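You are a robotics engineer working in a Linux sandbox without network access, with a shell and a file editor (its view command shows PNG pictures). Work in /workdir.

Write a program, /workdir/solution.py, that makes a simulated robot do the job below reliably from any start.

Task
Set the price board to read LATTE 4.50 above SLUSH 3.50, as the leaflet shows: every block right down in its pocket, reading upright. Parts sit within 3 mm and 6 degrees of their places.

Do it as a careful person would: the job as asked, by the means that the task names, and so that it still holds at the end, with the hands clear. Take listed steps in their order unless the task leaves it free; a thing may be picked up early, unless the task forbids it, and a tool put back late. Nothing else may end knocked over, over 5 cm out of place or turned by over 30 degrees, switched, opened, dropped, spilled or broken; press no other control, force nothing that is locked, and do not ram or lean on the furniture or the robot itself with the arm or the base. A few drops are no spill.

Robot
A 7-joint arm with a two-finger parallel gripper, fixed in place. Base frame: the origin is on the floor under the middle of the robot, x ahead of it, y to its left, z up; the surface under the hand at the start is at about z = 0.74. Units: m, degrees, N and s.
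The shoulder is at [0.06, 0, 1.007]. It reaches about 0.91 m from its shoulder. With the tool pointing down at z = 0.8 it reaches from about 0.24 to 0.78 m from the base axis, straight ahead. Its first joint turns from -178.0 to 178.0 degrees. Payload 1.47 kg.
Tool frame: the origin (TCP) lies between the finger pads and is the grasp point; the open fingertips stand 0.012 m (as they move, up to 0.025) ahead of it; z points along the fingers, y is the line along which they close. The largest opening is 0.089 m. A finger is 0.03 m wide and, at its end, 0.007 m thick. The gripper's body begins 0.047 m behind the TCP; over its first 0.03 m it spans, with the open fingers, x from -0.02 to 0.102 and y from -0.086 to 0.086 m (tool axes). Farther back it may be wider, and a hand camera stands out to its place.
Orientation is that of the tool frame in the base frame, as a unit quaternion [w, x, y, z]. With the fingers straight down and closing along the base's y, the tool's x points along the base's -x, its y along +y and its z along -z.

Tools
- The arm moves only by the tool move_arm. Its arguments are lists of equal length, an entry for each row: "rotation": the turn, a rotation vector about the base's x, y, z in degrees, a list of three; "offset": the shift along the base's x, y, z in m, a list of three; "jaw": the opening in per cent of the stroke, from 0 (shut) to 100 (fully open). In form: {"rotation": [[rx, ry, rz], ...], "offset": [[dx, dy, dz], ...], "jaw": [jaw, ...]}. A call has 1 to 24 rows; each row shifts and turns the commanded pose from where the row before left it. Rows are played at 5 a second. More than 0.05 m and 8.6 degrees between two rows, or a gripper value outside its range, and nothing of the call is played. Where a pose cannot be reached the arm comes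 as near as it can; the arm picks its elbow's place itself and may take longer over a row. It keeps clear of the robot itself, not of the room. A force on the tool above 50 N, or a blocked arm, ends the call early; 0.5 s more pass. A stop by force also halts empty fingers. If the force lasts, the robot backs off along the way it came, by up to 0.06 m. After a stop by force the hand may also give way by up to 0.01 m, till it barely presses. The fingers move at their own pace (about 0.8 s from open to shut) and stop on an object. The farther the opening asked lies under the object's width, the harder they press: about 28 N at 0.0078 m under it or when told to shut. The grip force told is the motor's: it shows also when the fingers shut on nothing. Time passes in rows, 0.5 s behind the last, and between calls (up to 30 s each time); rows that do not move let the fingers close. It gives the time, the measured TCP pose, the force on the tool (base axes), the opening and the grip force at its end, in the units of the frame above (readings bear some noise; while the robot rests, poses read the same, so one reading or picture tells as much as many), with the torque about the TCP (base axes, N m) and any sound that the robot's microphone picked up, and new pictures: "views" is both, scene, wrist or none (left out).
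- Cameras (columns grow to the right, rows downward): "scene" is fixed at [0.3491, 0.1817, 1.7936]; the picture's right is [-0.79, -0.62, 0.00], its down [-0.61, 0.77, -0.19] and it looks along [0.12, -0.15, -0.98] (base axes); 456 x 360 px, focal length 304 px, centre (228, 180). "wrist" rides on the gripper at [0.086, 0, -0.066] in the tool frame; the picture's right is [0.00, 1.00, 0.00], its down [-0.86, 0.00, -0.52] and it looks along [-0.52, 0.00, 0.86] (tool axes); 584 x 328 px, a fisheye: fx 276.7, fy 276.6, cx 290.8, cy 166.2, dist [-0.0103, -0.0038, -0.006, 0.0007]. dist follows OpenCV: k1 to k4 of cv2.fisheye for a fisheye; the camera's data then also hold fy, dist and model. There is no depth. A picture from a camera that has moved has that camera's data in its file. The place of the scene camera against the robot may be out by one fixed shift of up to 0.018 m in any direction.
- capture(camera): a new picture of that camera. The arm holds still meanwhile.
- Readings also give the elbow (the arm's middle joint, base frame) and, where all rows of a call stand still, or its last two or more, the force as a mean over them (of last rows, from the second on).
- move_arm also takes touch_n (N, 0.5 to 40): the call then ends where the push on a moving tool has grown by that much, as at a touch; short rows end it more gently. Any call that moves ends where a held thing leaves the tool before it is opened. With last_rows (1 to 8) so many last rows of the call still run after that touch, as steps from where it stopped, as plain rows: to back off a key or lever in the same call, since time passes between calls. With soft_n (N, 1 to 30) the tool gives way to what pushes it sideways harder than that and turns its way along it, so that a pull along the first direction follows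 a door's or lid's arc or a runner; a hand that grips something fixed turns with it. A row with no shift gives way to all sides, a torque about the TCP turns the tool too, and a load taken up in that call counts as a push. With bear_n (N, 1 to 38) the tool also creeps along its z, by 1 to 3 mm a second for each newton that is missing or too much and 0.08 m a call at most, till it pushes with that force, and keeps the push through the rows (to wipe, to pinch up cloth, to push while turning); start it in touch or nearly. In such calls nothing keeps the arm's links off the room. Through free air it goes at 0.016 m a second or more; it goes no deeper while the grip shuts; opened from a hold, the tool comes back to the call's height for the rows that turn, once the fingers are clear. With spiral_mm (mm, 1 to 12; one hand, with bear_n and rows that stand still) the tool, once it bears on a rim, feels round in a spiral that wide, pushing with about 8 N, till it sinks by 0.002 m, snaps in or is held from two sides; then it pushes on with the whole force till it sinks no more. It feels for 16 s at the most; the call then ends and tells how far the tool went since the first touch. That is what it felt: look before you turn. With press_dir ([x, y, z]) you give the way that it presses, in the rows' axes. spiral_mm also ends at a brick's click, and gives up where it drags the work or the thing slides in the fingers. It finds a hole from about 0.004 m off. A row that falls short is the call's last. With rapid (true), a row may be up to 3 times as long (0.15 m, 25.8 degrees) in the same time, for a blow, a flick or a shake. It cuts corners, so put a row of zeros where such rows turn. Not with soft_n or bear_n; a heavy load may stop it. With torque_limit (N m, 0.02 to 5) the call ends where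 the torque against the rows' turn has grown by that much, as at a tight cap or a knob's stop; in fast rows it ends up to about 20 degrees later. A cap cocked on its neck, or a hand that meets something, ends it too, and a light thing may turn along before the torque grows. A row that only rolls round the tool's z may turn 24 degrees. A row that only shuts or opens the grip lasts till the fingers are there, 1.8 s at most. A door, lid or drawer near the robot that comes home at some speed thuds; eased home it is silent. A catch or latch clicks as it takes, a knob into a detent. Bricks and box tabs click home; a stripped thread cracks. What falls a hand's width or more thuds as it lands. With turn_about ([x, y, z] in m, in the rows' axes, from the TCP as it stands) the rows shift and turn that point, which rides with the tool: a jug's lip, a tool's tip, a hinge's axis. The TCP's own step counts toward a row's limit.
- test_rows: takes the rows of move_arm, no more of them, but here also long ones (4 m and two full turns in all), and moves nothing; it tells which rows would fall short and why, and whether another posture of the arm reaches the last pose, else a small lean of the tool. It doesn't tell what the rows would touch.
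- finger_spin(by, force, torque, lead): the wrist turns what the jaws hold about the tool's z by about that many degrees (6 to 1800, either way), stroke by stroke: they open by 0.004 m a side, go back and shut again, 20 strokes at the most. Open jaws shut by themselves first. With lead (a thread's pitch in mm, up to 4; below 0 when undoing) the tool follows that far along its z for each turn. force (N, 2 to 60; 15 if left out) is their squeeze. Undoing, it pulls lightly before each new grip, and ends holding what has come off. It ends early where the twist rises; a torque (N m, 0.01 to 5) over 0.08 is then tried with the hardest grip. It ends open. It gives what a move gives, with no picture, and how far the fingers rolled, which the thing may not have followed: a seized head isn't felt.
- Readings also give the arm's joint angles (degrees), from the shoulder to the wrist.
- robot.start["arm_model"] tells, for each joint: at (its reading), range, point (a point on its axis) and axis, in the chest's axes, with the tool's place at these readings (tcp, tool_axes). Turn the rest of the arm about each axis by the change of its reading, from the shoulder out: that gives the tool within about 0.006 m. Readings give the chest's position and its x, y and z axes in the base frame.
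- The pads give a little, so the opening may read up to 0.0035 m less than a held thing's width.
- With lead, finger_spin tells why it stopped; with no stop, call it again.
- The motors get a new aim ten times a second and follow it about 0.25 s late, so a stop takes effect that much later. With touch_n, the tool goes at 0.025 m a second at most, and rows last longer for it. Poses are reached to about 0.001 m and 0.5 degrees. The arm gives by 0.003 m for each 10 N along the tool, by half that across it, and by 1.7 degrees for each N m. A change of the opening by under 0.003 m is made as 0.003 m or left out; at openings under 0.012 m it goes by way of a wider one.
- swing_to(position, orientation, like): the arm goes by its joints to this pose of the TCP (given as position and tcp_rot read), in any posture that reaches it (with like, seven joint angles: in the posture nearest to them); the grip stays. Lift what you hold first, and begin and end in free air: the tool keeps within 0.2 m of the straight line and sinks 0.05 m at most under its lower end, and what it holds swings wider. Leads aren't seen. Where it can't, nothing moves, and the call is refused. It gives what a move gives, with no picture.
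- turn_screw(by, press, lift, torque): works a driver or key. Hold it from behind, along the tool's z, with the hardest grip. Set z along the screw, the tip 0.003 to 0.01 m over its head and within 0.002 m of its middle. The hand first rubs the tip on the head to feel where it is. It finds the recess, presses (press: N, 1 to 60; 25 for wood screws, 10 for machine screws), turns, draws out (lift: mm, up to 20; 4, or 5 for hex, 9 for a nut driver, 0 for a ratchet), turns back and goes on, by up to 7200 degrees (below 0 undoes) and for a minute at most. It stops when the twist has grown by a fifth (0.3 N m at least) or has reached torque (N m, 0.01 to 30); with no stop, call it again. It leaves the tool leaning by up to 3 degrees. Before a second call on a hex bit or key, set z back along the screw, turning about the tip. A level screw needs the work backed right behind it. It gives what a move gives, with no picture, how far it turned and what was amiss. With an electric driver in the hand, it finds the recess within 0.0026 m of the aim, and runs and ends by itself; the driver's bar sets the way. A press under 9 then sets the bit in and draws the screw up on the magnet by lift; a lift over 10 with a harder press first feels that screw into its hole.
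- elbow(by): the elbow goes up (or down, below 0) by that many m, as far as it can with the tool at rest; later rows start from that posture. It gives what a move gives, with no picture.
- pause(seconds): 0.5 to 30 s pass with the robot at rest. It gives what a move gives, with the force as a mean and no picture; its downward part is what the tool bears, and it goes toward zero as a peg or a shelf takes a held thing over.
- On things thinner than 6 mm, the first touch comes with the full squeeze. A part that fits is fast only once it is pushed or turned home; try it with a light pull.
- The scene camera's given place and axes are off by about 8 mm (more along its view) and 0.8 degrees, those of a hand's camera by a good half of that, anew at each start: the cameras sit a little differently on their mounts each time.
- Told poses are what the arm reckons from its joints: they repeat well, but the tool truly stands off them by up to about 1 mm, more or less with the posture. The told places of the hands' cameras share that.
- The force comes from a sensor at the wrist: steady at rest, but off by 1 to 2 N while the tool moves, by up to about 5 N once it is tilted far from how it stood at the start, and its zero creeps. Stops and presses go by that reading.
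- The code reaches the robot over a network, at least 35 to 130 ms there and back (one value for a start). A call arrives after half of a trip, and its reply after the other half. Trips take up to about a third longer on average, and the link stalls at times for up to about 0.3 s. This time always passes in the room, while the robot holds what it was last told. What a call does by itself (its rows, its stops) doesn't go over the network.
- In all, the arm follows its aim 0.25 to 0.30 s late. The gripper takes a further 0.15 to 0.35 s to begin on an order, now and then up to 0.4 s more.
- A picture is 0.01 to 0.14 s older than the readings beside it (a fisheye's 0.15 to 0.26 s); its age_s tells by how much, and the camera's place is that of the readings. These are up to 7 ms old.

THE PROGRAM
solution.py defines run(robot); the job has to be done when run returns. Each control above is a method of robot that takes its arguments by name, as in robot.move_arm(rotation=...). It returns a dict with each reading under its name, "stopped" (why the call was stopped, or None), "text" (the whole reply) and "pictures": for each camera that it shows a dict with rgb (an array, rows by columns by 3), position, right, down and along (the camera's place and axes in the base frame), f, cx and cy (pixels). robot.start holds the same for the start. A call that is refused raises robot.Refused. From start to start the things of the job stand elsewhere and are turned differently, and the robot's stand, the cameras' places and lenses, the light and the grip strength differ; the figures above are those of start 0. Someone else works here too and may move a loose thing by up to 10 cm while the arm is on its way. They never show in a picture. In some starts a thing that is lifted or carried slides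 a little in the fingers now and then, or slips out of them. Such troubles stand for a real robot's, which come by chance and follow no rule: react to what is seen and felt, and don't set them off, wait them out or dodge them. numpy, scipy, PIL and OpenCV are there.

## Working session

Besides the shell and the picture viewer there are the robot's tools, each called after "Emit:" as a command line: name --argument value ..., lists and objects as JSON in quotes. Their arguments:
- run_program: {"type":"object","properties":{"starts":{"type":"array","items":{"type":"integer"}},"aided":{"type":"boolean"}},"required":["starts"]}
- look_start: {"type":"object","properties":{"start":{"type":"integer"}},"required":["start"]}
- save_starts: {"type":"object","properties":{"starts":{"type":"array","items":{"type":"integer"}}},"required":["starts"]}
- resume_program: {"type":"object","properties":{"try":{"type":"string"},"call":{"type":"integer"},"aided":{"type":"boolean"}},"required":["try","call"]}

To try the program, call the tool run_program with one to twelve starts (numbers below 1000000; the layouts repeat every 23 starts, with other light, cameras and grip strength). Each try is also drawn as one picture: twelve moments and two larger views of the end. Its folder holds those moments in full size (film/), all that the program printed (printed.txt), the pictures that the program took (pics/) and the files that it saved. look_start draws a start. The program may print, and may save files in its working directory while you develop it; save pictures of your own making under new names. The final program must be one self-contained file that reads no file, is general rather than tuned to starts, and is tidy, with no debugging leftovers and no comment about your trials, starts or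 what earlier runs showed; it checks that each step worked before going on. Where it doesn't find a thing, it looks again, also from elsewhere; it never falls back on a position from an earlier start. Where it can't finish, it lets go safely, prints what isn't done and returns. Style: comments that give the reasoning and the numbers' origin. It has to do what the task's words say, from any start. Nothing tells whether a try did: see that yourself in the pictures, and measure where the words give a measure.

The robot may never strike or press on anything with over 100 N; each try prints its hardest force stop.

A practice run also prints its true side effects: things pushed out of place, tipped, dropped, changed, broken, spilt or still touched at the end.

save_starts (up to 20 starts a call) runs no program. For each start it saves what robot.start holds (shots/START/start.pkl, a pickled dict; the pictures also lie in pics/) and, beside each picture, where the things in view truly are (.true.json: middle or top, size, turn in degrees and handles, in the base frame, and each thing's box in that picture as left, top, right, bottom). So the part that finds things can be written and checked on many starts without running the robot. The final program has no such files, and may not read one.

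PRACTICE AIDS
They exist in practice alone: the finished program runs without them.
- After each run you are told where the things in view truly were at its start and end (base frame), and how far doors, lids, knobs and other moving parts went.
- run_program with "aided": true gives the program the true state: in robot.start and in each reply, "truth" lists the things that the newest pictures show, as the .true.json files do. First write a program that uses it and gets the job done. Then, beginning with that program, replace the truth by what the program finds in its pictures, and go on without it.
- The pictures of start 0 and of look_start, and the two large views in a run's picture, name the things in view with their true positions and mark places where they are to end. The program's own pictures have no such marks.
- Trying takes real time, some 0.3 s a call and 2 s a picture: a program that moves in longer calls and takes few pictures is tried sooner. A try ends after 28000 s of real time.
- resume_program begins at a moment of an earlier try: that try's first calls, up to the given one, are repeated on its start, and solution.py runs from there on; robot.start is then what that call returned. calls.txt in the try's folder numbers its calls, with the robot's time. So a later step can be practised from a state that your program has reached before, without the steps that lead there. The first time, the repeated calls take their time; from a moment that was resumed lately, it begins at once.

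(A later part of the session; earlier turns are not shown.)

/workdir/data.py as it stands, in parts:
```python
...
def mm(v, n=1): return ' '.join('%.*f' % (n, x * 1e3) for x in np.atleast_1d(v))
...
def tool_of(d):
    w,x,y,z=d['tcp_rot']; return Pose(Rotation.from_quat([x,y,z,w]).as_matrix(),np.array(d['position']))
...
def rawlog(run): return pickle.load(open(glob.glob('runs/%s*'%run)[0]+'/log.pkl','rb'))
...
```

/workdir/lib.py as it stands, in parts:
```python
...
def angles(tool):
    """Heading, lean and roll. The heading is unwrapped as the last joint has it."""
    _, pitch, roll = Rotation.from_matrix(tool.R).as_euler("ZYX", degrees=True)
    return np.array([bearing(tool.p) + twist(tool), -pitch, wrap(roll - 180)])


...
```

```bash
cd /workdir && cat > cl.py <<'E'
from data import *
L=rawlog(sys.argv[1]); a,b=int(sys.argv[2]),int(sys.argv[3]); last={}
for i,(tag,name,k,d) in enumerate(L):
    ch=''
    for x in d.get('truth') or []:
        pass
    if a<=i<=b and 'position' in d:
        t=tool_of(d); tg=[n for n in tag.strip('/').split('<') if n not in('call','play')]
        tr=[x for x in (d.get('truth') or []) if 'board' in x['name'] or abs(x['centre'][2]-.749)>.002 and abs(x['centre'][2]-.764)>.0015 and 'block' in x['name']] if 'wrist' in d.get('pictures',{}) else []
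        print(i,'<'.join(tg[:3]),mm(t.p,0),np.round(angles(t)).astype(int),mm(d['width']),d['force'],(d['stopped'] or '')[8:45],' '.join('%s%s%d'%(x['name'][:3],x['centre'],x['yaw']) for x in tr))
E
python cl.py 014_start1 61 142
```

```text
61 go<move<look_from 635 -180 817 [-102    0    0] 52.9 [-0.4, 0.1, 0.2]  
62 look<look_from<take 635 -180 817 [-102    0    0] 52.9 [-0.4, 0.1, 0.2]  pri[0.588, 0.184, 0.751]-91
63 feel<take<take 633 -178 771 [-103    0    0] 52.9 [-0.1, -0.1, 0.4]  
64 grip<take<take 633 -178 772 [-103    0    0] 38.1 [-0.4, -0.3, 0.7]  
65 go<rise<take 633 -178 817 [-103    0    0] 38.1 [-0.3, -0.1, 0.2]  
66 go<move<set_block 624 266 831 [-91   0   0] 38.1 [-0.5, 0.0, 0.2]  
67 look<sight<sight 624 266 831 [-91   0   0] 38.1 [-0.4, 0.0, 0.2]  pri[0.588, 0.184, 0.751]-91 let[0.625, 0.265, 0.808]-91
68 feel<set_block<step 621 266 805 [-91  -1   0] 22.4 [-2.3, 0.6, -0.1] in row 1: the held thing left the too 
69 go<rise<take_stock 622 266 870 [-91   0   0] 88.3 [-0.1, -0.4, 0.2]  
70 go<move<look_from 603 256 890 [25 20  0] 88.3 [-0.3, -0.2, 0.6]  
71 look<look_from<take_stock 603 256 890 [25 20  0] 88.3 [-0.3, -0.2, 0.5]  pri[0.588, 0.184, 0.751]-91 let[0.627, 0.266, 0.77]-91
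72 go<move<look_from 556 185 911 [ 0 20  0] 88.3 [-0.5, -0.5, 0.0]  
73 look<look_from<take_stock 556 185 911 [ 0 20  0] 88.3 [-0.6, -0.6, 0.1]  pri[0.588, 0.184, 0.751]-91 let[0.627, 0.266, 0.77]-91
74 go<move<look_from 638 262 838 [-92  -3 -10] 51.6 [-0.5, -0.2, 0.2]  
75 look<look_from<take 638 262 838 [-92  -3 -10] 51.6 [-0.4, -0.3, 0.1]  pri[0.588, 0.184, 0.751]-91 let[0.627, 0.266, 0.77]-91
76 go<move<look_from 640 271 837 [82 -2 11] 51.6 [0.1, -0.1, -0.3]  
77 go<move<look_from 641 271 837 [89 -2 11] 51.6 [0.0, -0.1, -0.2]  
78 look<look_from<take 641 271 837 [89 -2 11] 51.6 [0.1, 0.0, -0.1]  pri[0.588, 0.184, 0.751]-91 let[0.627, 0.266, 0.77]-91
79 go<move<look_from 641 264 840 [-85  -3 -11] 51.6 [0.3, -0.4, 0.2]  
80 go<move<look_from 641 263 839 [-92  -3 -11] 51.6 [0.7, -0.1, 0.0]  
81 look<look_from<take 641 263 839 [-92  -3 -12] 51.6 [0.6, -0.2, 0.0]  pri[0.588, 0.184, 0.751]-91 let[0.627, 0.266, 0.77]-91
82 go<take<take 640 269 837 [-91   2 -12] 51.6 [-0.2, -0.2, 0.1]  
83 feel<take<take 632 268 793 [-91   2 -12] 51.6 [0.0, -0.3, -0.3]  
84 grip<take<take 632 268 793 [-91   2 -12] 38.1 [-2.2, 0.2, 1.1]  
85 go<rise<take 632 268 838 [-91   2 -12] 38.1 [0.3, -0.1, -6.6]  
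86 go<move<set_block 623 266 831 [-91   0   0] 38.1 [0.1, 0.3, -5.8]  
87 look<sight<sight 623 266 831 [-91   0   0] 38.1 [0.3, 0.2, -5.7]  pri[0.59, 0.185, 0.775]-93 let[0.631, 0.306, 0.801]-93 let[0.624, 0.265, 0.807]-91 num[0.622, 0.113, 0.8]-93
88 go<rise<recover 623 266 851 [-91   0   0] 38.1 [0.1, 0.4, -6.0]  
89 go<move<put_aside 472 247 817 [31  0  0] 38.1 [0.4, -0.3, 0.1]  
90 feel<put_aside<recover 472 247 795 [31  0  0] 38.1 [-0.3, -0.4, 1.6] in row 2: the force on the tool chang 
91 grip<let_go<let_go 472 247 795 [31  0  0] 50.0 [-0.1, 0.0, 0.7]  
92 go<rise<let_go 472 247 840 [31  0  0] 50.0 [-0.3, -0.3, 0.5]  
93 go<rise<take_stock 472 247 869 [31  0  0] 88.8 [0.0, -0.2, -0.1]  
94 go<move<look_from 471 247 890 [31 20  0] 88.8 [-0.1, -0.3, 0.5]  
95 look<look_from<take_stock 472 248 890 [31 20  0] 88.8 [-0.3, -0.3, 0.6]  pri[0.589, 0.177, 0.751]-74 let[0.459, 0.233, 0.754]32
96 go<move<look_from 558 183 910 [ 0 20  0] 88.8 [-0.4, -0.2, 0.4]  
97 look<look_from<take_stock 558 183 910 [ 0 20  0] 88.8 [-0.5, -0.2, 0.3]  pri[0.589, 0.177, 0.751]-74 let[0.459, 0.233, 0.754]32
98 go<survey<take_stock 356 298 970 [45 25  0] 88.8 [0.1, -0.6, 0.8]  
99 look<survey<take_stock 356 298 970 [45 25  0] 88.8 [0.1, -0.5, 0.8]  pri[0.589, 0.177, 0.751]-74 let[0.459, 0.233, 0.754]32
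100 go<survey<take_stock 479 36 968 [ 5 25  0] 88.8 [-0.4, -0.3, 0.6]  
101 look<survey<take_stock 479 36 969 [ 5 25  0] 88.8 [-0.4, -0.3, 0.6]  pri[0.589, 0.177, 0.751]-74 let[0.459, 0.233, 0.754]32
102 go<survey<take_stock 404 -241 969 [-35  25   0] 88.8 [-0.3, -0.3, 0.2]  
103 look<survey<take_stock 404 -241 969 [-35  25   0] 88.8 [-0.4, -0.3, 0.3]  pri[0.589, 0.177, 0.751]-74 let[0.459, 0.233, 0.754]32
104 go<survey<take_stock 562 -290 969 [-30  42   0] 88.8 [-0.4, -0.6, 0.6]  
105 look<survey<take_stock 562 -290 969 [-30  42   0] 88.8 [-0.4, -0.7, 0.7]  pri[0.589, 0.177, 0.751]-74 let[0.459, 0.233, 0.754]32
106 go<survey<take_stock 638 50 970 [ 5 42  0] 88.8 [-0.2, -0.7, 0.7]  
107 look<survey<take_stock 638 51 970 [ 5 42  0] 88.8 [-0.3, -0.6, 0.9]  pri[0.589, 0.177, 0.751]-74 let[0.459, 0.233, 0.754]32
108 go<survey<take_stock 504 372 970 [40 42  0] 88.8 [-0.4, 0.2, 0.5]  
109 look<survey<take_stock 504 372 969 [40 42  0] 88.8 [-0.3, 0.2, 0.6]  pri[0.589, 0.177, 0.751]-74 let[0.459, 0.233, 0.754]32
110 go<move<look_from 558 176 911 [ 0 20  0] 88.8 [-0.3, -0.2, 0.5]  
111 look<look_from<take_stock 558 176 911 [ 0 20  0] 88.8 [-0.4, -0.2, 0.5]  pri[0.589, 0.177, 0.751]-74 let[0.459, 0.233, 0.754]32
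112 go<move<look_from 464 244 817 [19  0  0] 56.7 [0.0, -0.1, 0.3]  
113 look<look_from<take 464 244 817 [19  0  0] 56.7 [0.0, -0.1, 0.4]  pri[0.589, 0.177, 0.751]-74 let[0.459, 0.233, 0.754]32
114 go<rise<take_stock 464 244 869 [19  0  0] 88.8 [-0.1, -0.3, 0.3]  
115 go<move<look_from 464 244 890 [31 20  0] 88.8 [-0.6, 0.0, 0.4]  
116 look<look_from<take_stock 464 244 890 [31 20  0] 88.8 [-0.6, -0.1, 0.3]  pri[0.589, 0.177, 0.751]-74 let[0.459, 0.233, 0.754]32
117 go<move<look_from 558 177 911 [ 0 20  0] 88.8 [-0.6, -0.2, 0.4]  
118 look<look_from<take_stock 558 177 911 [ 0 20  0] 88.8 [-0.5, -0.1, 0.5]  pri[0.589, 0.177, 0.751]-74 let[0.459, 0.233, 0.754]32
119 go<move<look_from 357 298 969 [45 25  0] 88.8 [0.1, -0.1, 0.7]  
120 look<look_from<take_stock 357 298 969 [45 25  0] 88.8 [0.0, -0.1, 0.8]  pri[0.589, 0.177, 0.751]-74 let[0.459, 0.233, 0.754]32
121 go<move<look_from 479 36 970 [ 5 25  0] 88.8 [-0.3, 0.0, 0.3]  
122 look<look_from<take_stock 479 37 970 [ 5 25  0] 88.8 [-0.3, 0.0, 0.4]  pri[0.589, 0.177, 0.751]-74 let[0.459, 0.233, 0.754]32
123 go<move<look_from 404 -242 970 [-35  25   0] 88.8 [-0.6, -0.2, 0.8]  
124 look<look_from<take_stock 404 -242 970 [-35  25   0] 88.8 [-0.6, -0.3, 0.7]  pri[0.589, 0.177, 0.751]-74 let[0.459, 0.233, 0.754]32
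125 go<move<look_from 562 -289 969 [-30  42   0] 88.8 [-0.5, -0.7, 0.7]  
126 look<look_from<take_stock 562 -289 969 [-30  42   0] 88.8 [-0.5, -0.6, 0.7]  pri[0.589, 0.177, 0.751]-74 let[0.459, 0.233, 0.754]32
127 go<move<look_from 638 51 969 [ 5 42  0] 88.8 [-0.6, -0.4, 0.9]  
128 look<look_from<take_stock 638 51 969 [ 5 42  0] 88.8 [-0.5, -0.4, 0.8]  pri[0.589, 0.177, 0.751]-74 let[0.459, 0.233, 0.754]32
129 go<move<look_from 504 373 969 [39 42  0] 88.8 [-0.1, -0.1, 0.8]  
130 look<look_from<take_stock 504 373 969 [39 42  0] 88.8 [0.0, 0.1, 0.8]  pri[0.589, 0.177, 0.751]-74 let[0.459, 0.233, 0.754]32
131 go<move<look_from 270 364 970 [60 25  0] 88.8 [0.1, 0.4, 0.5]  
132 look<look_from<take_stock 270 364 970 [60 25  0] 88.8 [0.1, 0.4, 0.6]  pri[0.589, 0.177, 0.751]-74 let[0.459, 0.233, 0.754]32
133 go<move<look_from 454 144 968 [20 25  0] 88.8 [-0.4, 0.1, 0.7]  
134 look<look_from<take_stock 454 144 968 [20 25  0] 88.8 [-0.4, 0.1, 0.7]  pri[0.589, 0.177, 0.751]-74 let[0.459, 0.233, 0.754]32
135 go<move<look_from 454 -144 970 [-20  25   0] 88.8 [-0.3, -0.1, 0.7]  
136 look<look_from<take_stock 454 -143 969 [-20  25   0] 88.8 [-0.2, -0.2, 0.7]  pri[0.589, 0.177, 0.751]-74 let[0.459, 0.233, 0.754]32
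137 go<move<look_from 621 -150 970 [-15  42   0] 88.8 [-0.4, -0.3, 0.9]  
138 look<look_from<take_stock 620 -150 970 [-15  42   0] 88.8 [-0.4, -0.2, 0.7]  pri[0.589, 0.177, 0.751]-74 let[0.459, 0.233, 0.754]32
139 go<move<look_from 605 198 970 [20 42  0] 88.8 [0.0, -0.4, 1.0]  
140 look<look_from<take_stock 605 198 970 [20 42  0] 88.8 [0.0, -0.3, 0.9]  pri[0.589, 0.177, 0.751]-74 let[0.459, 0.233, 0.754]32
141 go<move<look_from 393 476 969 [55 42  0] 88.8 [0.2, 0.1, 0.8]  
142 look<look_from<take_stock 393 476 969 [55 42  0] 88.8 [0.1, 0.1, 0.8]  pri[0.589, 0.177, 0.751]-74 let[0.459, 0.233, 0.754]32
```

View /workdir/runs/014_start1/film.png

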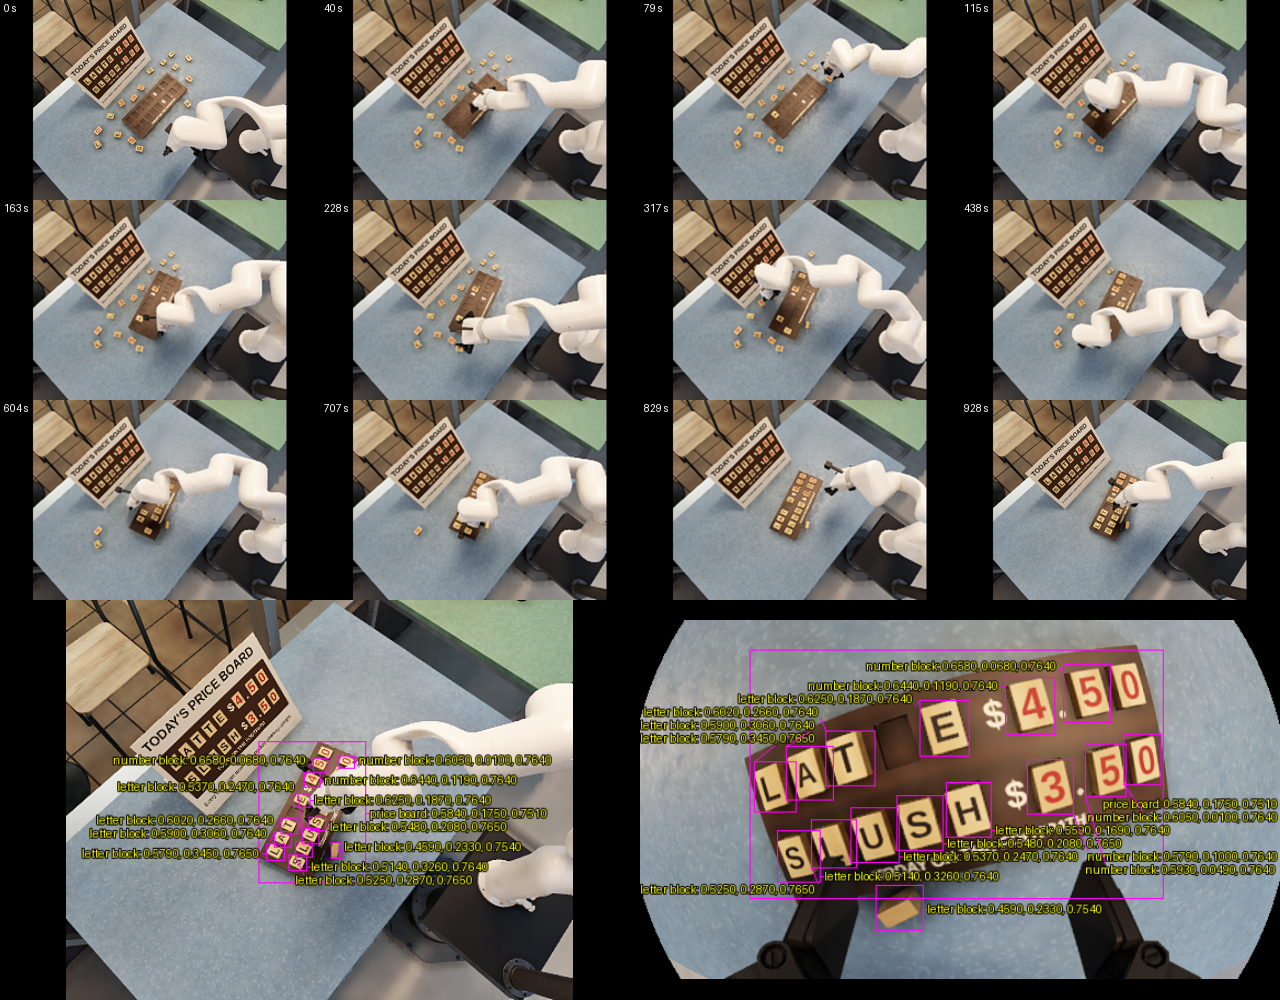

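```bash
cd /workdir && ls -la . src && wc -l src/* && cat src/a_head* && cat src/b_geom* src/c_hand*
```

```text
.:
total 56648
drwxr-xr-x  8 agent agent     4096 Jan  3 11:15 .
drwxr-xr-x 22 root  root      4096 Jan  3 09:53 ..
-rw-r--r--  1 agent agent 52473240 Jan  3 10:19 F.pkl
-rw-r--r--  1 agent agent       34 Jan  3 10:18 build.sh
-rw-r--r--  1 agent agent      386 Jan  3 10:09 cal0.pkl
-rw-r--r--  1 agent agent     4651 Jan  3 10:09 cal1.py
-rw-r--r--  1 agent agent      716 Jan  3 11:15 cl.py
-rw-r--r--  1 agent agent   560847 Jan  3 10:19 contours.pkl
-rw-r--r--  1 agent agent     2411 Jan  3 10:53 data.py
-rw-r--r--  1 agent agent      960 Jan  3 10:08 dev.py
-rw-r--r--  1 agent agent     1880 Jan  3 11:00 devrun.py
-rw-r--r--  1 agent agent     3726 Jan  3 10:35 exp1.py
-rw-r--r--  1 agent agent      803 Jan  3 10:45 exp2.py
-rw-r--r--  1 agent agent  4692876 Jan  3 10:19 faces.pkl
-rw-r--r--  1 agent agent     1099 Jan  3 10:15 feas.py
-rw-r--r--  1 agent agent     4441 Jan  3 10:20 glyphs.pkl
-rw-r--r--  1 agent agent    59728 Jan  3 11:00 lib.py
-rw-r--r--  1 agent agent      914 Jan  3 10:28 logproxy.py
-rw-r--r--  1 agent agent       93 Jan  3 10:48 mkdev.sh
-rw-r--r--  1 agent agent     2325 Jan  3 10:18 mounts.pkl
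drwxr-xr-x  2 agent agent     4096 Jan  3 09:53 pics
drwxr-xr-x 21 agent agent     4096 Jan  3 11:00 runs
drwxr-xr-x 25 agent agent     4096 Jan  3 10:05 shots
-rw-r--r--  1 agent agent    62522 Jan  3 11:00 solution.py
drwxr-xr-x  2 agent agent     4096 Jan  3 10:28 src
drwxr-xr-x  3 agent agent     4096 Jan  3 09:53 start0
-rw-r--r--  1 agent agent     1162 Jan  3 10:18 t1.py
-rw-r--r--  1 agent agent      875 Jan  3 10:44 t10.py
-rw-r--r--  1 agent agent      899 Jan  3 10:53 t11.py
-rw-r--r--  1 agent agent      875 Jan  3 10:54 t12.py
-rw-r--r--  1 agent agent     1826 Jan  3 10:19 t2.py
-rw-r--r--  1 agent agent     2119 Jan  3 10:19 t3.py
-rw-r--r--  1 agent agent     2224 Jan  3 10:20 t4.py
-rw-r--r--  1 agent agent     2226 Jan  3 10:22 t5.py
-rw-r--r--  1 agent agent     1329 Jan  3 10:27 t6.py
-rw-r--r--  1 agent agent      600 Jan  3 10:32 t7.py
-rw-r--r--  1 agent agent      991 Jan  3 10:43 t8.py
-rw-r--r--  1 agent agent     2270 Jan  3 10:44 t9.py
-rw-r--r--  1 agent agent      608 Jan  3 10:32 trk.py
drwxr-xr-x  2 agent agent     4096 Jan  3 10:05 v

src:
total 88
drwxr-xr-x 2 agent agent  4096 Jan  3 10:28 .
drwxr-xr-x 8 agent agent  4096 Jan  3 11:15 ..
-rw-r--r-- 1 agent agent  1946 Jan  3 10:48 a_head.py
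-rw-r--r-- 1 agent agent  2182 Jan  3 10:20 a_iglyphs.py
-rw-r--r-- 1 agent agent  2190 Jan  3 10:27 b_geom.py
-rw-r--r-- 1 agent agent  2042 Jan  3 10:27 c_hand.py
-rw-r--r-- 1 agent agent 10310 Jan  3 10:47 d_view.py
-rw-r--r-- 1 agent agent  5622 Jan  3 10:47 e_board.py
-rw-r--r-- 1 agent agent  7815 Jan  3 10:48 f_blocks.py
-rw-r--r-- 1 agent agent  5667 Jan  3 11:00 g_arm.py
-rw-r--r-- 1 agent agent  3965 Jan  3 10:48 h_scene.py
-rw-r--r-- 1 agent agent  5566 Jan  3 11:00 i_plan.py
-rw-r--r-- 1 agent agent 12423 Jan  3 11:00 j_job.py
   40 src/a_head.py
   28 src/a_iglyphs.py
   73 src/b_geom.py
   38 src/c_hand.py
  211 src/d_view.py
  108 src/e_board.py
  160 src/f_blocks.py
  137 src/g_arm.py
   76 src/h_scene.py
  113 src/i_plan.py
  274 src/j_job.py
 1258 total
"""Sets the price board to read LATTE 4.50 above SLUSH 3.50.

The blocks are a push fit with about 1 mm of lead-in, which is finer than either the
hand camera's mounting or the arm's reckoning. So the camera is first calibrated on the
board, and each block is aimed from one picture that shows both the held block and its
pocket, in which those errors cancel. A block is pushed into its pocket's mouth, let go,
pressed home with the fingertips and then looked at.

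Lengths are in metres and angles in degrees, unless a name or comment says otherwise.
"""
from dataclasses import dataclass, replace
from functools import lru_cache
from itertools import product

import cv2
import numpy as np
from scipy.ndimage import gaussian_filter1d
from scipy.optimize import least_squares
from scipy.spatial.transform import Rotation

MM = 0.001
UP = np.array([0.0, 0.0, 1.0])

# ------------------------------------------------------------------------- the things
# Sizes were measured in top views made from hand-camera pictures, depths by touch.
# A thing's own frame lies in the middle of its top face: x along the reading
# direction, y towards the head of the letters, z up.
TABLE_GUESS = 0.74                                  # the task's figure; felt at the start
BLOCK = np.array([28, 38, 18]) * MM
BOARD = np.array([390, 160, 22]) * MM
POCKET = np.array([30, 40, 7]) * MM
COLUMNS = np.array([-164.4, -123.4, -82.3, -41.3, -0.3, 70.5, 123.5, 164.5]) * MM
ROWS = np.array([42, -26]) * MM
TEXT = "LATTE450" + "SLUSH350"                      # "$" and "." are printed on the board
POCKETS = np.array([(x, y, 0.0) for y in ROWS for x in COLUMNS])
DOLLARS = np.array([(41.5 * MM, y, 0.0) for y in ROWS])
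STANDS_PROUD = BLOCK[2] - POCKET[2]                 # a seated block's top over the board's
LEAFLET_WIDTH, LEAFLET_DEPTH, LEAFLET_HEIGHT = 0.42, 0.195, 0.265
LEAFLET_LEAN = 0.50                                 # its face recedes so much per metre up


# --------------------------------------------------------------------------- geometry
def wrap(angle):
    return (angle + 180.0) % 360.0 - 180.0


def unit(v):
    return v / (np.linalg.norm(v, axis=-1, keepdims=True) + 1e-12)


def turn(axis, angle):
    return Rotation.from_euler(axis, angle, degrees=True).as_matrix()


@dataclass
class Pose:
    R: np.ndarray
    p: np.ndarray

    @staticmethod
    def level(p, yaw=0.0):
        return Pose(turn("z", yaw), np.array(p, float))

    @staticmethod
    def from_vector(v):
        """From a shift and a rotation vector in radians."""
        return Pose(cv2.Rodrigues(np.array(v[3:], float))[0], np.array(v[:3], float))

    def vector(self):
        return np.r_[self.p, Rotation.from_matrix(self.R).as_rotvec()]

    def __matmul__(self, other):
        return Pose(self.R @ other.R, self.R @ other.p + self.p)

    def __call__(self, points):
        return np.asarray(points) @ self.R.T + self.p

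    def inverse(self):
        return Pose(self.R.T, -self.R.T @ self.p)

    def shifted(self, by):
        return Pose(self.R, self.p + by)

    @property
    def yaw(self):
        return np.degrees(np.arctan2(self.R[1, 0], self.R[0, 0]))

    @property
    def tilt(self):
        return np.degrees(np.arccos(np.clip(abs(self.R[2, 2]), 0, 1)))


def grid(*axes):
    """All combinations of the given coordinates, as rows."""
    return np.stack(np.meshgrid(*axes, indexing="ij"), -1).reshape(-1, len(axes))


def box_corners(size, margin=0.0):
    x, y = size[0] / 2 + margin, size[1] / 2 + margin
    return grid([-x, x], [-y, y], [-size[2], margin])


def box_distance(points, size):
    """From points in a box's own frame to the box; below 0 inside it."""
    beyond = abs(points + [0, 0, size[2] / 2]) - np.asarray(size) / 2
    return np.linalg.norm(np.maximum(beyond, 0), axis=-1) + np.minimum(beyond.max(-1), 0)


def box_surface(xs, ys, zs, step):
    """Points at most step apart on the faces of the box between those bounds."""
    points = grid(*(np.linspace(*ends, int(np.ceil(np.ptp(ends) / step)) + 1) for ends in (xs, ys, zs)))
    return points[((points == points.min(0)) | (points == points.max(0))).any(1)]


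# --------------------------------------------------------------------------- the hand
STROKE = 0.089
FINGER_WIDTH, FINGER_THICKNESS = 0.030, 0.007


def tip_length(width):
    """How far the fingertips stand ahead of the TCP; they swing on links. Felt on the table."""
    return np.interp(width, [0, 0.028, 0.038, 0.045, 0.053, 0.07, 0.089],
                     [0.0243, 0.0249, 0.0241, 0.0234, 0.0223, 0.0185, 0.012])


def finger_outlines(width):
    """Convex solids in the tool frame that cover the fingers in a picture, with some margin."""
    inner, tip = width / 2 - 2 * MM, tip_length(width)
    solids = []
    for side in (1, -1):
        pad = grid([-0.017, 0.017], [inner, inner + 0.0125], [tip + 2 * MM, tip - 0.04])
        knuckle = grid([-0.017, 0.018], [inner, inner + 0.018], [tip - 0.015, tip - 0.06])
        link = np.vstack([grid([-0.017, 0.021], [inner, inner + 0.024], [tip - 0.036]),
                          grid([-0.017, 0.021], [inner, 0.075], [-0.05])])
        solids += [part * [1, side, 1] for part in (pad, knuckle, link)]
    return solids


@lru_cache
def hand_points(width):
    """Points on the fingers (as pictures show them), camera, body and wrist (as the task tells)."""
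    inner, tip, across = width / 2, tip_length(width), (-FINGER_WIDTH / 2, FINGER_WIDTH / 2)
    finger = np.vstack([box_surface(across, (inner, inner + FINGER_THICKNESS), (tip - 0.016, tip), 0.004),
                        box_surface(across, (inner, inner + 0.012), (tip - 0.04, tip - 0.016), 0.006),
                        box_surface((-0.02, 0.02), (inner, inner + 0.024), (tip - 0.05, tip - 0.038), 0.01),
                        box_surface((-0.02, 0.02), (inner, inner + 0.042), (-0.077, tip - 0.05), 0.015)])
    camera = box_surface((0.06, 0.102), (-0.03, 0.03), (-0.11, -0.047), 0.015)
    body = box_surface((-0.04, 0.04), (-0.06, 0.06), (-0.14, -0.077), 0.015)
    wrist = box_surface((-0.05, 0.05), (-0.05, 0.05), (-0.3, -0.14), 0.035)
    return np.vstack([finger, finger * [1, -1, 1], camera, body, wrist])
```

```bash
cd /workdir && cat src/d_view* src/e_board*
```

```text
# --------------------------------------------------------------------------- pictures
class View:
    """A hand-camera picture; mount is the true camera's pose in the told one's frame."""

    def __init__(self, picture, tool, width, mount):
        self.lens = picture
        axes = np.column_stack([picture[k] for k in ("right", "down", "along")])
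        self.told = Pose(Rotation.from_matrix(axes).as_matrix(), np.array(picture["position"]))
        self.camera = self.told @ mount
        self.tool = tool
        self.rgb = np.asarray(picture["rgb"], np.float32) / 255
        # The lens blurs light, not pixel values: edges lie true only with gamma undone.
        light = self.rgb ** 2.2
        self.signals = np.dstack([light.mean(2), light[..., 2], light[..., 0] - 0.7 * light[..., 2]])
        rows, columns = self.rgb.shape[:2]
        u, v = np.meshgrid(np.arange(columns), np.arange(rows))
        # The fisheye's circle ends about 1.05 focal lengths from the centre.
        self.in_lens = np.hypot(u - picture["cx"], v - picture["cy"]) < 1.02 * picture["f"]
        self.in_lens[[0, 1, -2, -1]] = False
        self.clear = self.in_lens & ~self.covered([tool(part) for part in finger_outlines(width)])

    def project(self, points):
        x, y, z = np.moveaxis((np.asarray(points) - self.camera.p) @ self.camera.R, -1, 0)
        r = np.hypot(x, y) + 1e-12
        theta = np.minimum(np.arctan2(r, z), 1.4)        # beyond that the polynomial folds back
        scale = theta * np.polyval([*self.lens["dist"][::-1], 1], theta ** 2) / r
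        return np.stack([self.lens["f"] * x * scale + self.lens["cx"],
                         self.lens["fy"] * y * scale + self.lens["cy"]], -1)

    def covered(self, solids):
        """The pixels that convex solids, given by their corners, cover."""
        mask = np.zeros(self.rgb.shape[:2], np.uint8)
        for corners in solids:
            cv2.fillConvexPoly(mask, cv2.convexHull(np.round(self.project(corners)).astype(np.int32)), 1)
        return mask > 0

    def sample(self, image, points):
        return sample(image, self.project(points))

    def shows(self, points, mask=None):
        return self.sample((self.clear if mask is None else mask).astype(np.float32), points) > 0.99

    def pixel_size(self, point):
        return np.linalg.norm(point - self.camera.p) / self.lens["f"]

    def warmth(self):
        """Red against blue, which shadows leave alone: 0 for the table, 0.3 and more for wood."""
        red, _, blue = np.moveaxis(cv2.GaussianBlur(self.rgb, (0, 0), 0.8), -1, 0)
        warmth = (red - blue) / (red + blue + 0.04)
        return warmth - np.percentile(warmth[self.clear], 20)


def sample(image, pixels):
    """The image at pixel positions of any shape; 0 outside."""
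    flat = pixels.reshape(-1, 2).astype(np.float32)
    width = 1024                                         # remap takes only short rows
    padded = np.vstack([flat, np.zeros((-len(flat) % width or width, 2), np.float32)])
    values = cv2.remap(image, padded.reshape(-1, width, 2), None, cv2.INTER_LINEAR)
    return values.reshape(len(padded), -1)[:len(flat)].reshape(pixels.shape[:-1] + image.shape[2:])


class TopView:
    """A square grid of points on a level plane, row by x and column by y."""

    def __init__(self, middle, half_size, step):
        self.step = step
        ticks = np.arange(-half_size, half_size, step)
        self.points = (grid(ticks, ticks, [0.0]) + middle).reshape(len(ticks), len(ticks), 3)

    def merge(self, views, images):
        """Each point from the view that has it nearest, and where any view has it."""
        nearest = np.full(self.points.shape[:2], np.inf)
        merged = np.zeros(self.points.shape[:2], np.float32)
        for view, image in zip(views, images):
            distance = np.linalg.norm(self.points - view.camera.p, axis=2)
            better = view.shows(self.points) & (distance < nearest)
            merged[better] = view.sample(image, self.points)[better]
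            nearest[better] = distance[better]
        return merged, np.isfinite(nearest)

    def best_match(self, image, pattern, radius, yaws):
        """The level pose at which pattern(x, y), a weight in the thing's frame, collects most."""
        ticks = np.arange(-round(radius / self.step), round(radius / self.step) + 1) * self.step
        around = grid(ticks, ticks, [0.0]).reshape(len(ticks), len(ticks), 3)
        best = (-np.inf, None)
        for yaw in yaws:
            local = around @ turn("z", yaw)
            kernel = pattern(local[..., 0], local[..., 1]).astype(np.float32)
            scores = cv2.filter2D(image, -1, kernel, borderType=cv2.BORDER_CONSTANT)
            if scores.max() > best[0]:
                at = np.unravel_index(scores.argmax(), scores.shape)
                best = (scores.max(), Pose.level(self.points[at], yaw))
        return best


# ----------------------------------------------------------------------- edge fitting
GREY, BLUE, YELLOW = range(3)                            # the planes of View.signals


@dataclass
class Edges:
    """Points on a thing's edges, in its own frame. The signal rises towards across."""
    points: np.ndarray
    along: np.ndarray
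    across: np.ndarray
    signal: np.ndarray

    @staticmethod
    def line(start, end, across, signal, count):
        start, end = np.array(start, float), np.array(end, float)
        # The ends are left out: the blur rounds corners.
        points = start + np.outer((np.arange(count) + 1) / (count + 1), end - start)
        return Edges(points, np.tile(unit(end - start), (count, 1)),
                     np.tile(np.array(across, float), (count, 1)), np.full(count, signal))

    @staticmethod
    def joined(parts):
        return Edges(*(np.concatenate([getattr(part, name) for part in parts])
                       for name in ("points", "along", "across", "signal")))

    def shifted(self, by):
        return Edges(self.points + by, self.along, self.across, self.signal)

    def subset(self, keep):
        return Edges(self.points[keep], self.along[keep], self.across[keep], self.signal[keep])


def sides(size):
    """Ends and outward direction of the four sides of a rectangle about the origin."""
    half = np.array([size[0] / 2, size[1] / 2, 0.0])
    for out in np.array([(1, 0, 0), (-1, 0, 0), (0, 1, 0), (0, -1, 0)], float):
        along = np.cross(UP, out)
        yield (out - along) * half, (out + along) * half, out


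def find_edges(view, pose, edges, reach):
    """Looks up to reach pixels across each edge point for the steepest rise.

    Gives the pixels found, the directions searched in, and a weight from 0 to 1.
    """
    pixels = view.project(pose(edges.points))
    along = unit(view.project(pose(edges.points + 0.1 * MM * edges.along)) - pixels)
    normal = along[:, ::-1] * [-1, 1]
    rising = view.project(pose(edges.points + 0.1 * MM * edges.across)) - pixels
    normal *= np.sign((normal * rising).sum(1))[:, None]
    step, rim = 0.25, 8                                  # pixels; samples to spare at each end
    steps = np.arange(-round(reach / step) - rim, round(reach / step) + rim + 1) * step
    spots = (pixels[:, None, None] + steps[None, :, None, None] * normal[:, None, None]
             + np.arange(-1.5, 2)[None, None, :, None] * along[:, None, None])
    each = np.arange(len(pixels))
    values = sample(view.signals, spots).mean(2)
    slope = gaussian_filter1d(values[each, :, edges.signal], 3, axis=1, order=1) / step
    at = slope[:, rim:-rim].argmax(1) + rim
    before, peak, after = (slope[each, at + k] for k in (-1, 0, 1))
    offset = steps[at] + step * np.clip((after - before) / (4 * peak - 2 * before - 2 * after + 1e-9), -1, 1)
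    # Noise gives a slope of up to 4 % of the brightness per pixel, a good edge 20 % and more.
    contrast = peak / (values[each, at, GREY] + 0.003)
    weight = np.clip((contrast - 0.04) / 0.16, 0, 1) * (peak > before) * (peak > after)
    return pixels + offset[:, None] * normal, normal, weight


@dataclass
class Fit:
    pose: Pose
    spread: np.ndarray          # standard errors of shift and turn (radians), in the thing's frame
    edges: Edges
    matched: np.ndarray         # for each edge point: found within a pixel of the fitted pose

    @property
    def share(self):
        return self.matched.mean() if len(self.matched) else 0.0


def freedom(shift, rise, tilt, yaw):
    """How far a pose is expected to be off: sideways, in height, in tilt and in yaw."""
    return np.array([shift, shift, rise, *np.radians([tilt, tilt, yaw])])


def fit_edges(view, guess, edges_at, expected, reaches):
    """Moves the guess till the model edges_at(pose) lies on the picture's edges.

    Besides the pose, each signal gets a shift of all its edges: bright areas bleed into
    dark ones by a fraction of a pixel, which would otherwise pass for a change of distance.
    """
    noise, bleed = 0.4, 0.3                              # pixels
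    stiffness = np.r_[expected, [bleed] * 3] ** -2.0
    change, information = np.zeros(9), np.diag(stiffness)
    for reach in reaches:
        edges = edges_at(guess @ Pose.from_vector(change[:6]))
        matched = np.zeros(len(edges.points), bool)
        if len(edges.points) < 8:
            break
        found, normal, weight = find_edges(view, guess @ Pose.from_vector(change[:6]), edges, reach)

        def misses(at):
            pixels = view.project((guess @ Pose.from_vector(at[:6]))(edges.points))
            return ((pixels - found) * normal).sum(1) + at[6 + edges.signal]

        miss = misses(change)
        slopes = np.column_stack([(misses(change + 1e-5 * e) - miss) / 1e-5 for e in np.eye(9)])
        move = np.zeros(9)
        for scale in (reach / 2, reach / 4, max(reach / 6, noise), max(reach / 8, noise)):
            w = weight / (1 + ((miss + slopes @ move) / scale) ** 2) / noise ** 2
            information = slopes.T @ (w[:, None] * slopes) + np.diag(stiffness)
            move = -np.linalg.solve(information, slopes.T @ (w * miss) + stiffness * change)
        change += move
        matched = (weight > 0) & (abs(miss + slopes @ move) < 1.0)
    spread = np.sqrt(np.diag(np.linalg.inv(information)))[:6]
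    return Fit(guess @ Pose.from_vector(change[:6]), spread, edges, matched)


# -------------------------------------------------------------- the board and leaflet
def pocket_pose(board, index, rise=STANDS_PROUD):
    """Where the top face of a block in that pocket lies."""
    return board @ Pose.level(POCKETS[index] + rise * UP)


def fit_board(view, guess, expected, reaches, filled=(), hiding=()):
    """Fits the outline, empty pockets' rims and seated blocks' glyphs; hiding are blocks' poses."""
    outline = [Edges.line(a, b, out, BLUE, round(np.linalg.norm(a - b) / 0.005)) for a, b, out in sides(BOARD)]
    rims = [Edges.line(a + at, b + at, out, GREY, 7)
            for index, at in enumerate(POCKETS) if index not in filled for a, b, out in sides(POCKET)]
    model = Edges.joined(outline + rims)
    glyphs = [ALPHABET[TEXT[index]].edges.shifted(POCKETS[index] + STANDS_PROUD * UP) for index in filled]

    def edges_at(pose):
        clear = view.clear & ~view.covered([block(box_corners(BLOCK, 2 * MM)) for block in hiding])
        seated = view.covered([pocket_pose(pose, index)(box_corners([*BLOCK[:2], STANDS_PROUD], 2 * MM))
                               for index in filled])
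        # Seen from outside, the outline is a dull crease rather than an edge against the table.
        inside = ((pose.inverse()(view.camera.p) - model.points) * model.across).sum(1) < -2 * MM
        usable = ((model.signal == GREY) | inside) & view.shows(pose(model.points), ~seated)
        edges = Edges.joined([model.subset(usable), *glyphs])
        # At a glancing angle a pixel spans too much of the board.
        steep = unit(pose.inverse()(view.camera.p) - edges.points)[:, 2] > 0.45
        return edges.subset(steep & view.shows(pose(edges.points), clear))

    return fit_edges(view, guess, edges_at, expected, reaches)


def track_board(view, guess, expected, filled=(), hiding=()):
    """The board's pose if it is within about 15 mm of the guess, else None."""
    for shift in sorted(grid([0, 1, -1], [0, 1, -1], [0]) * 8 * MM, key=np.linalg.norm):
        fit = fit_board(view, guess.shifted(shift), expected, (8, 6, 4, 2, 2), filled, hiding)
        # A true fit matches 90 % of the edges and more, one that is off along one axis about half.
        if fit.share > 0.75 and fit.matched.sum() >= 25:
            return fit.pose
    return None


def search_board(views, table):
    """The board's rough pose: a wood-coloured rectangle of its size, with "$" right of the middle."""
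    top = TopView([0.5, 0.0, table + BOARD[2]], 0.7, 4 * MM)
    warmth, seen = top.merge(views, [view.warmth() for view in views])
    wood = (np.clip((warmth - 0.24) / 0.08, -1, 1) * seen).astype(np.float32)

    def pattern(x, y):
        beyond = np.maximum(abs(x) - BOARD[0] / 2, abs(y) - BOARD[1] / 2)
        inside, around = beyond < 0, (beyond >= 0) & (beyond < 0.025)
        return inside / inside.sum() - around / around.sum()

    score, pose = top.best_match(wood, pattern, 0.25, np.arange(0, 180, 3))
    if score < 1.0:                                      # of 2 for a perfect match
        return None
    _, pose = top.best_match(wood, pattern, 0.25, pose.yaw + np.arange(-2, 2.1, 0.5))

    def whiteness(board):
        spots = board(DOLLARS[:, None] + grid([-0.005, 0, 0.005], [-0.008, 0, 0.008], [0.0]))
        shown = [view.sample(view.rgb[..., 2], spots)[view.shows(spots)] for view in views]
        return np.concatenate(shown + [np.zeros(1)]).mean()

    return max((pose, pose @ Pose.level([0, 0, 0], 180)), key=whiteness)


def search_leaflet(views, board, table):
    """The middle of the leaflet's foot, x along it and y pointing behind it; or None.

    Off the board, it is the one straight step of that length from the table's colour to paper.
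    """
    top = TopView([0.5, 0.0, table], 0.7, 4 * MM)
    warmth, seen = top.merge(views, [view.warmth() for view in views])
    seen &= (abs(board.inverse()(top.points)[..., :2]) > BOARD[:2] / 2 + 0.03).any(-1)
    warmth = cv2.GaussianBlur(np.minimum(warmth, 0.3), (0, 0), 0.7)
    step = np.roll(warmth, -2, 0) - np.roll(warmth, 2, 0)
    step = np.clip(step / 0.08, -1, 1) * cv2.erode(seen.astype(np.uint8), np.ones((7, 7)))

    def pattern(x, y):
        line = np.maximum(0, 1 - abs(y) / 0.006)
        foot, past = line * (abs(x) < LEAFLET_WIDTH / 2), line * (abs(abs(x) - LEAFLET_WIDTH / 2 - 0.02) < 0.02)
        return (foot - past) / foot.sum()

    score, pose = top.best_match(step.astype(np.float32), pattern, 0.26, np.arange(-130, -49, 1.0))
    return pose if score > 0.5 else None


def calibrate(views, boards, board_top):
    """The camera's mount, from the board's pose as fitted in several views.

    Seen from different sides, the board stays level, at its felt height and in one place
    only if the mount is right. Gives the mount, the board and each view's misfit.
    """
    in_camera = [view.camera.inverse() @ board for view, board in zip(views, boards)]
    arm_error = freedom(0.6 * MM, 0.5 * MM, 0.12, 0.1)
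    mount_error = np.r_[[6 * MM] * 3, np.radians([0.6] * 3)]

    def unpack(x):
        return Pose.from_vector(x[:6]), Pose.level([x[6], x[7], board_top], np.degrees(x[8]))

    def errors(x):
        mount, board = unpack(x)
        each = [(board.inverse() @ view.told @ mount @ seen).vector() / arm_error
                for view, seen in zip(views, in_camera)]
        return np.concatenate(each + [x[:6] / mount_error])

    start = np.r_[np.zeros(6), boards[-1].p[:2], np.radians(boards[-1].yaw)]
    result = least_squares(errors, start, loss="soft_l1", f_scale=2.0, x_scale=1e-3)
    return (*unpack(result.x), abs(result.fun[:-6]).reshape(-1, 6).max(1))
```

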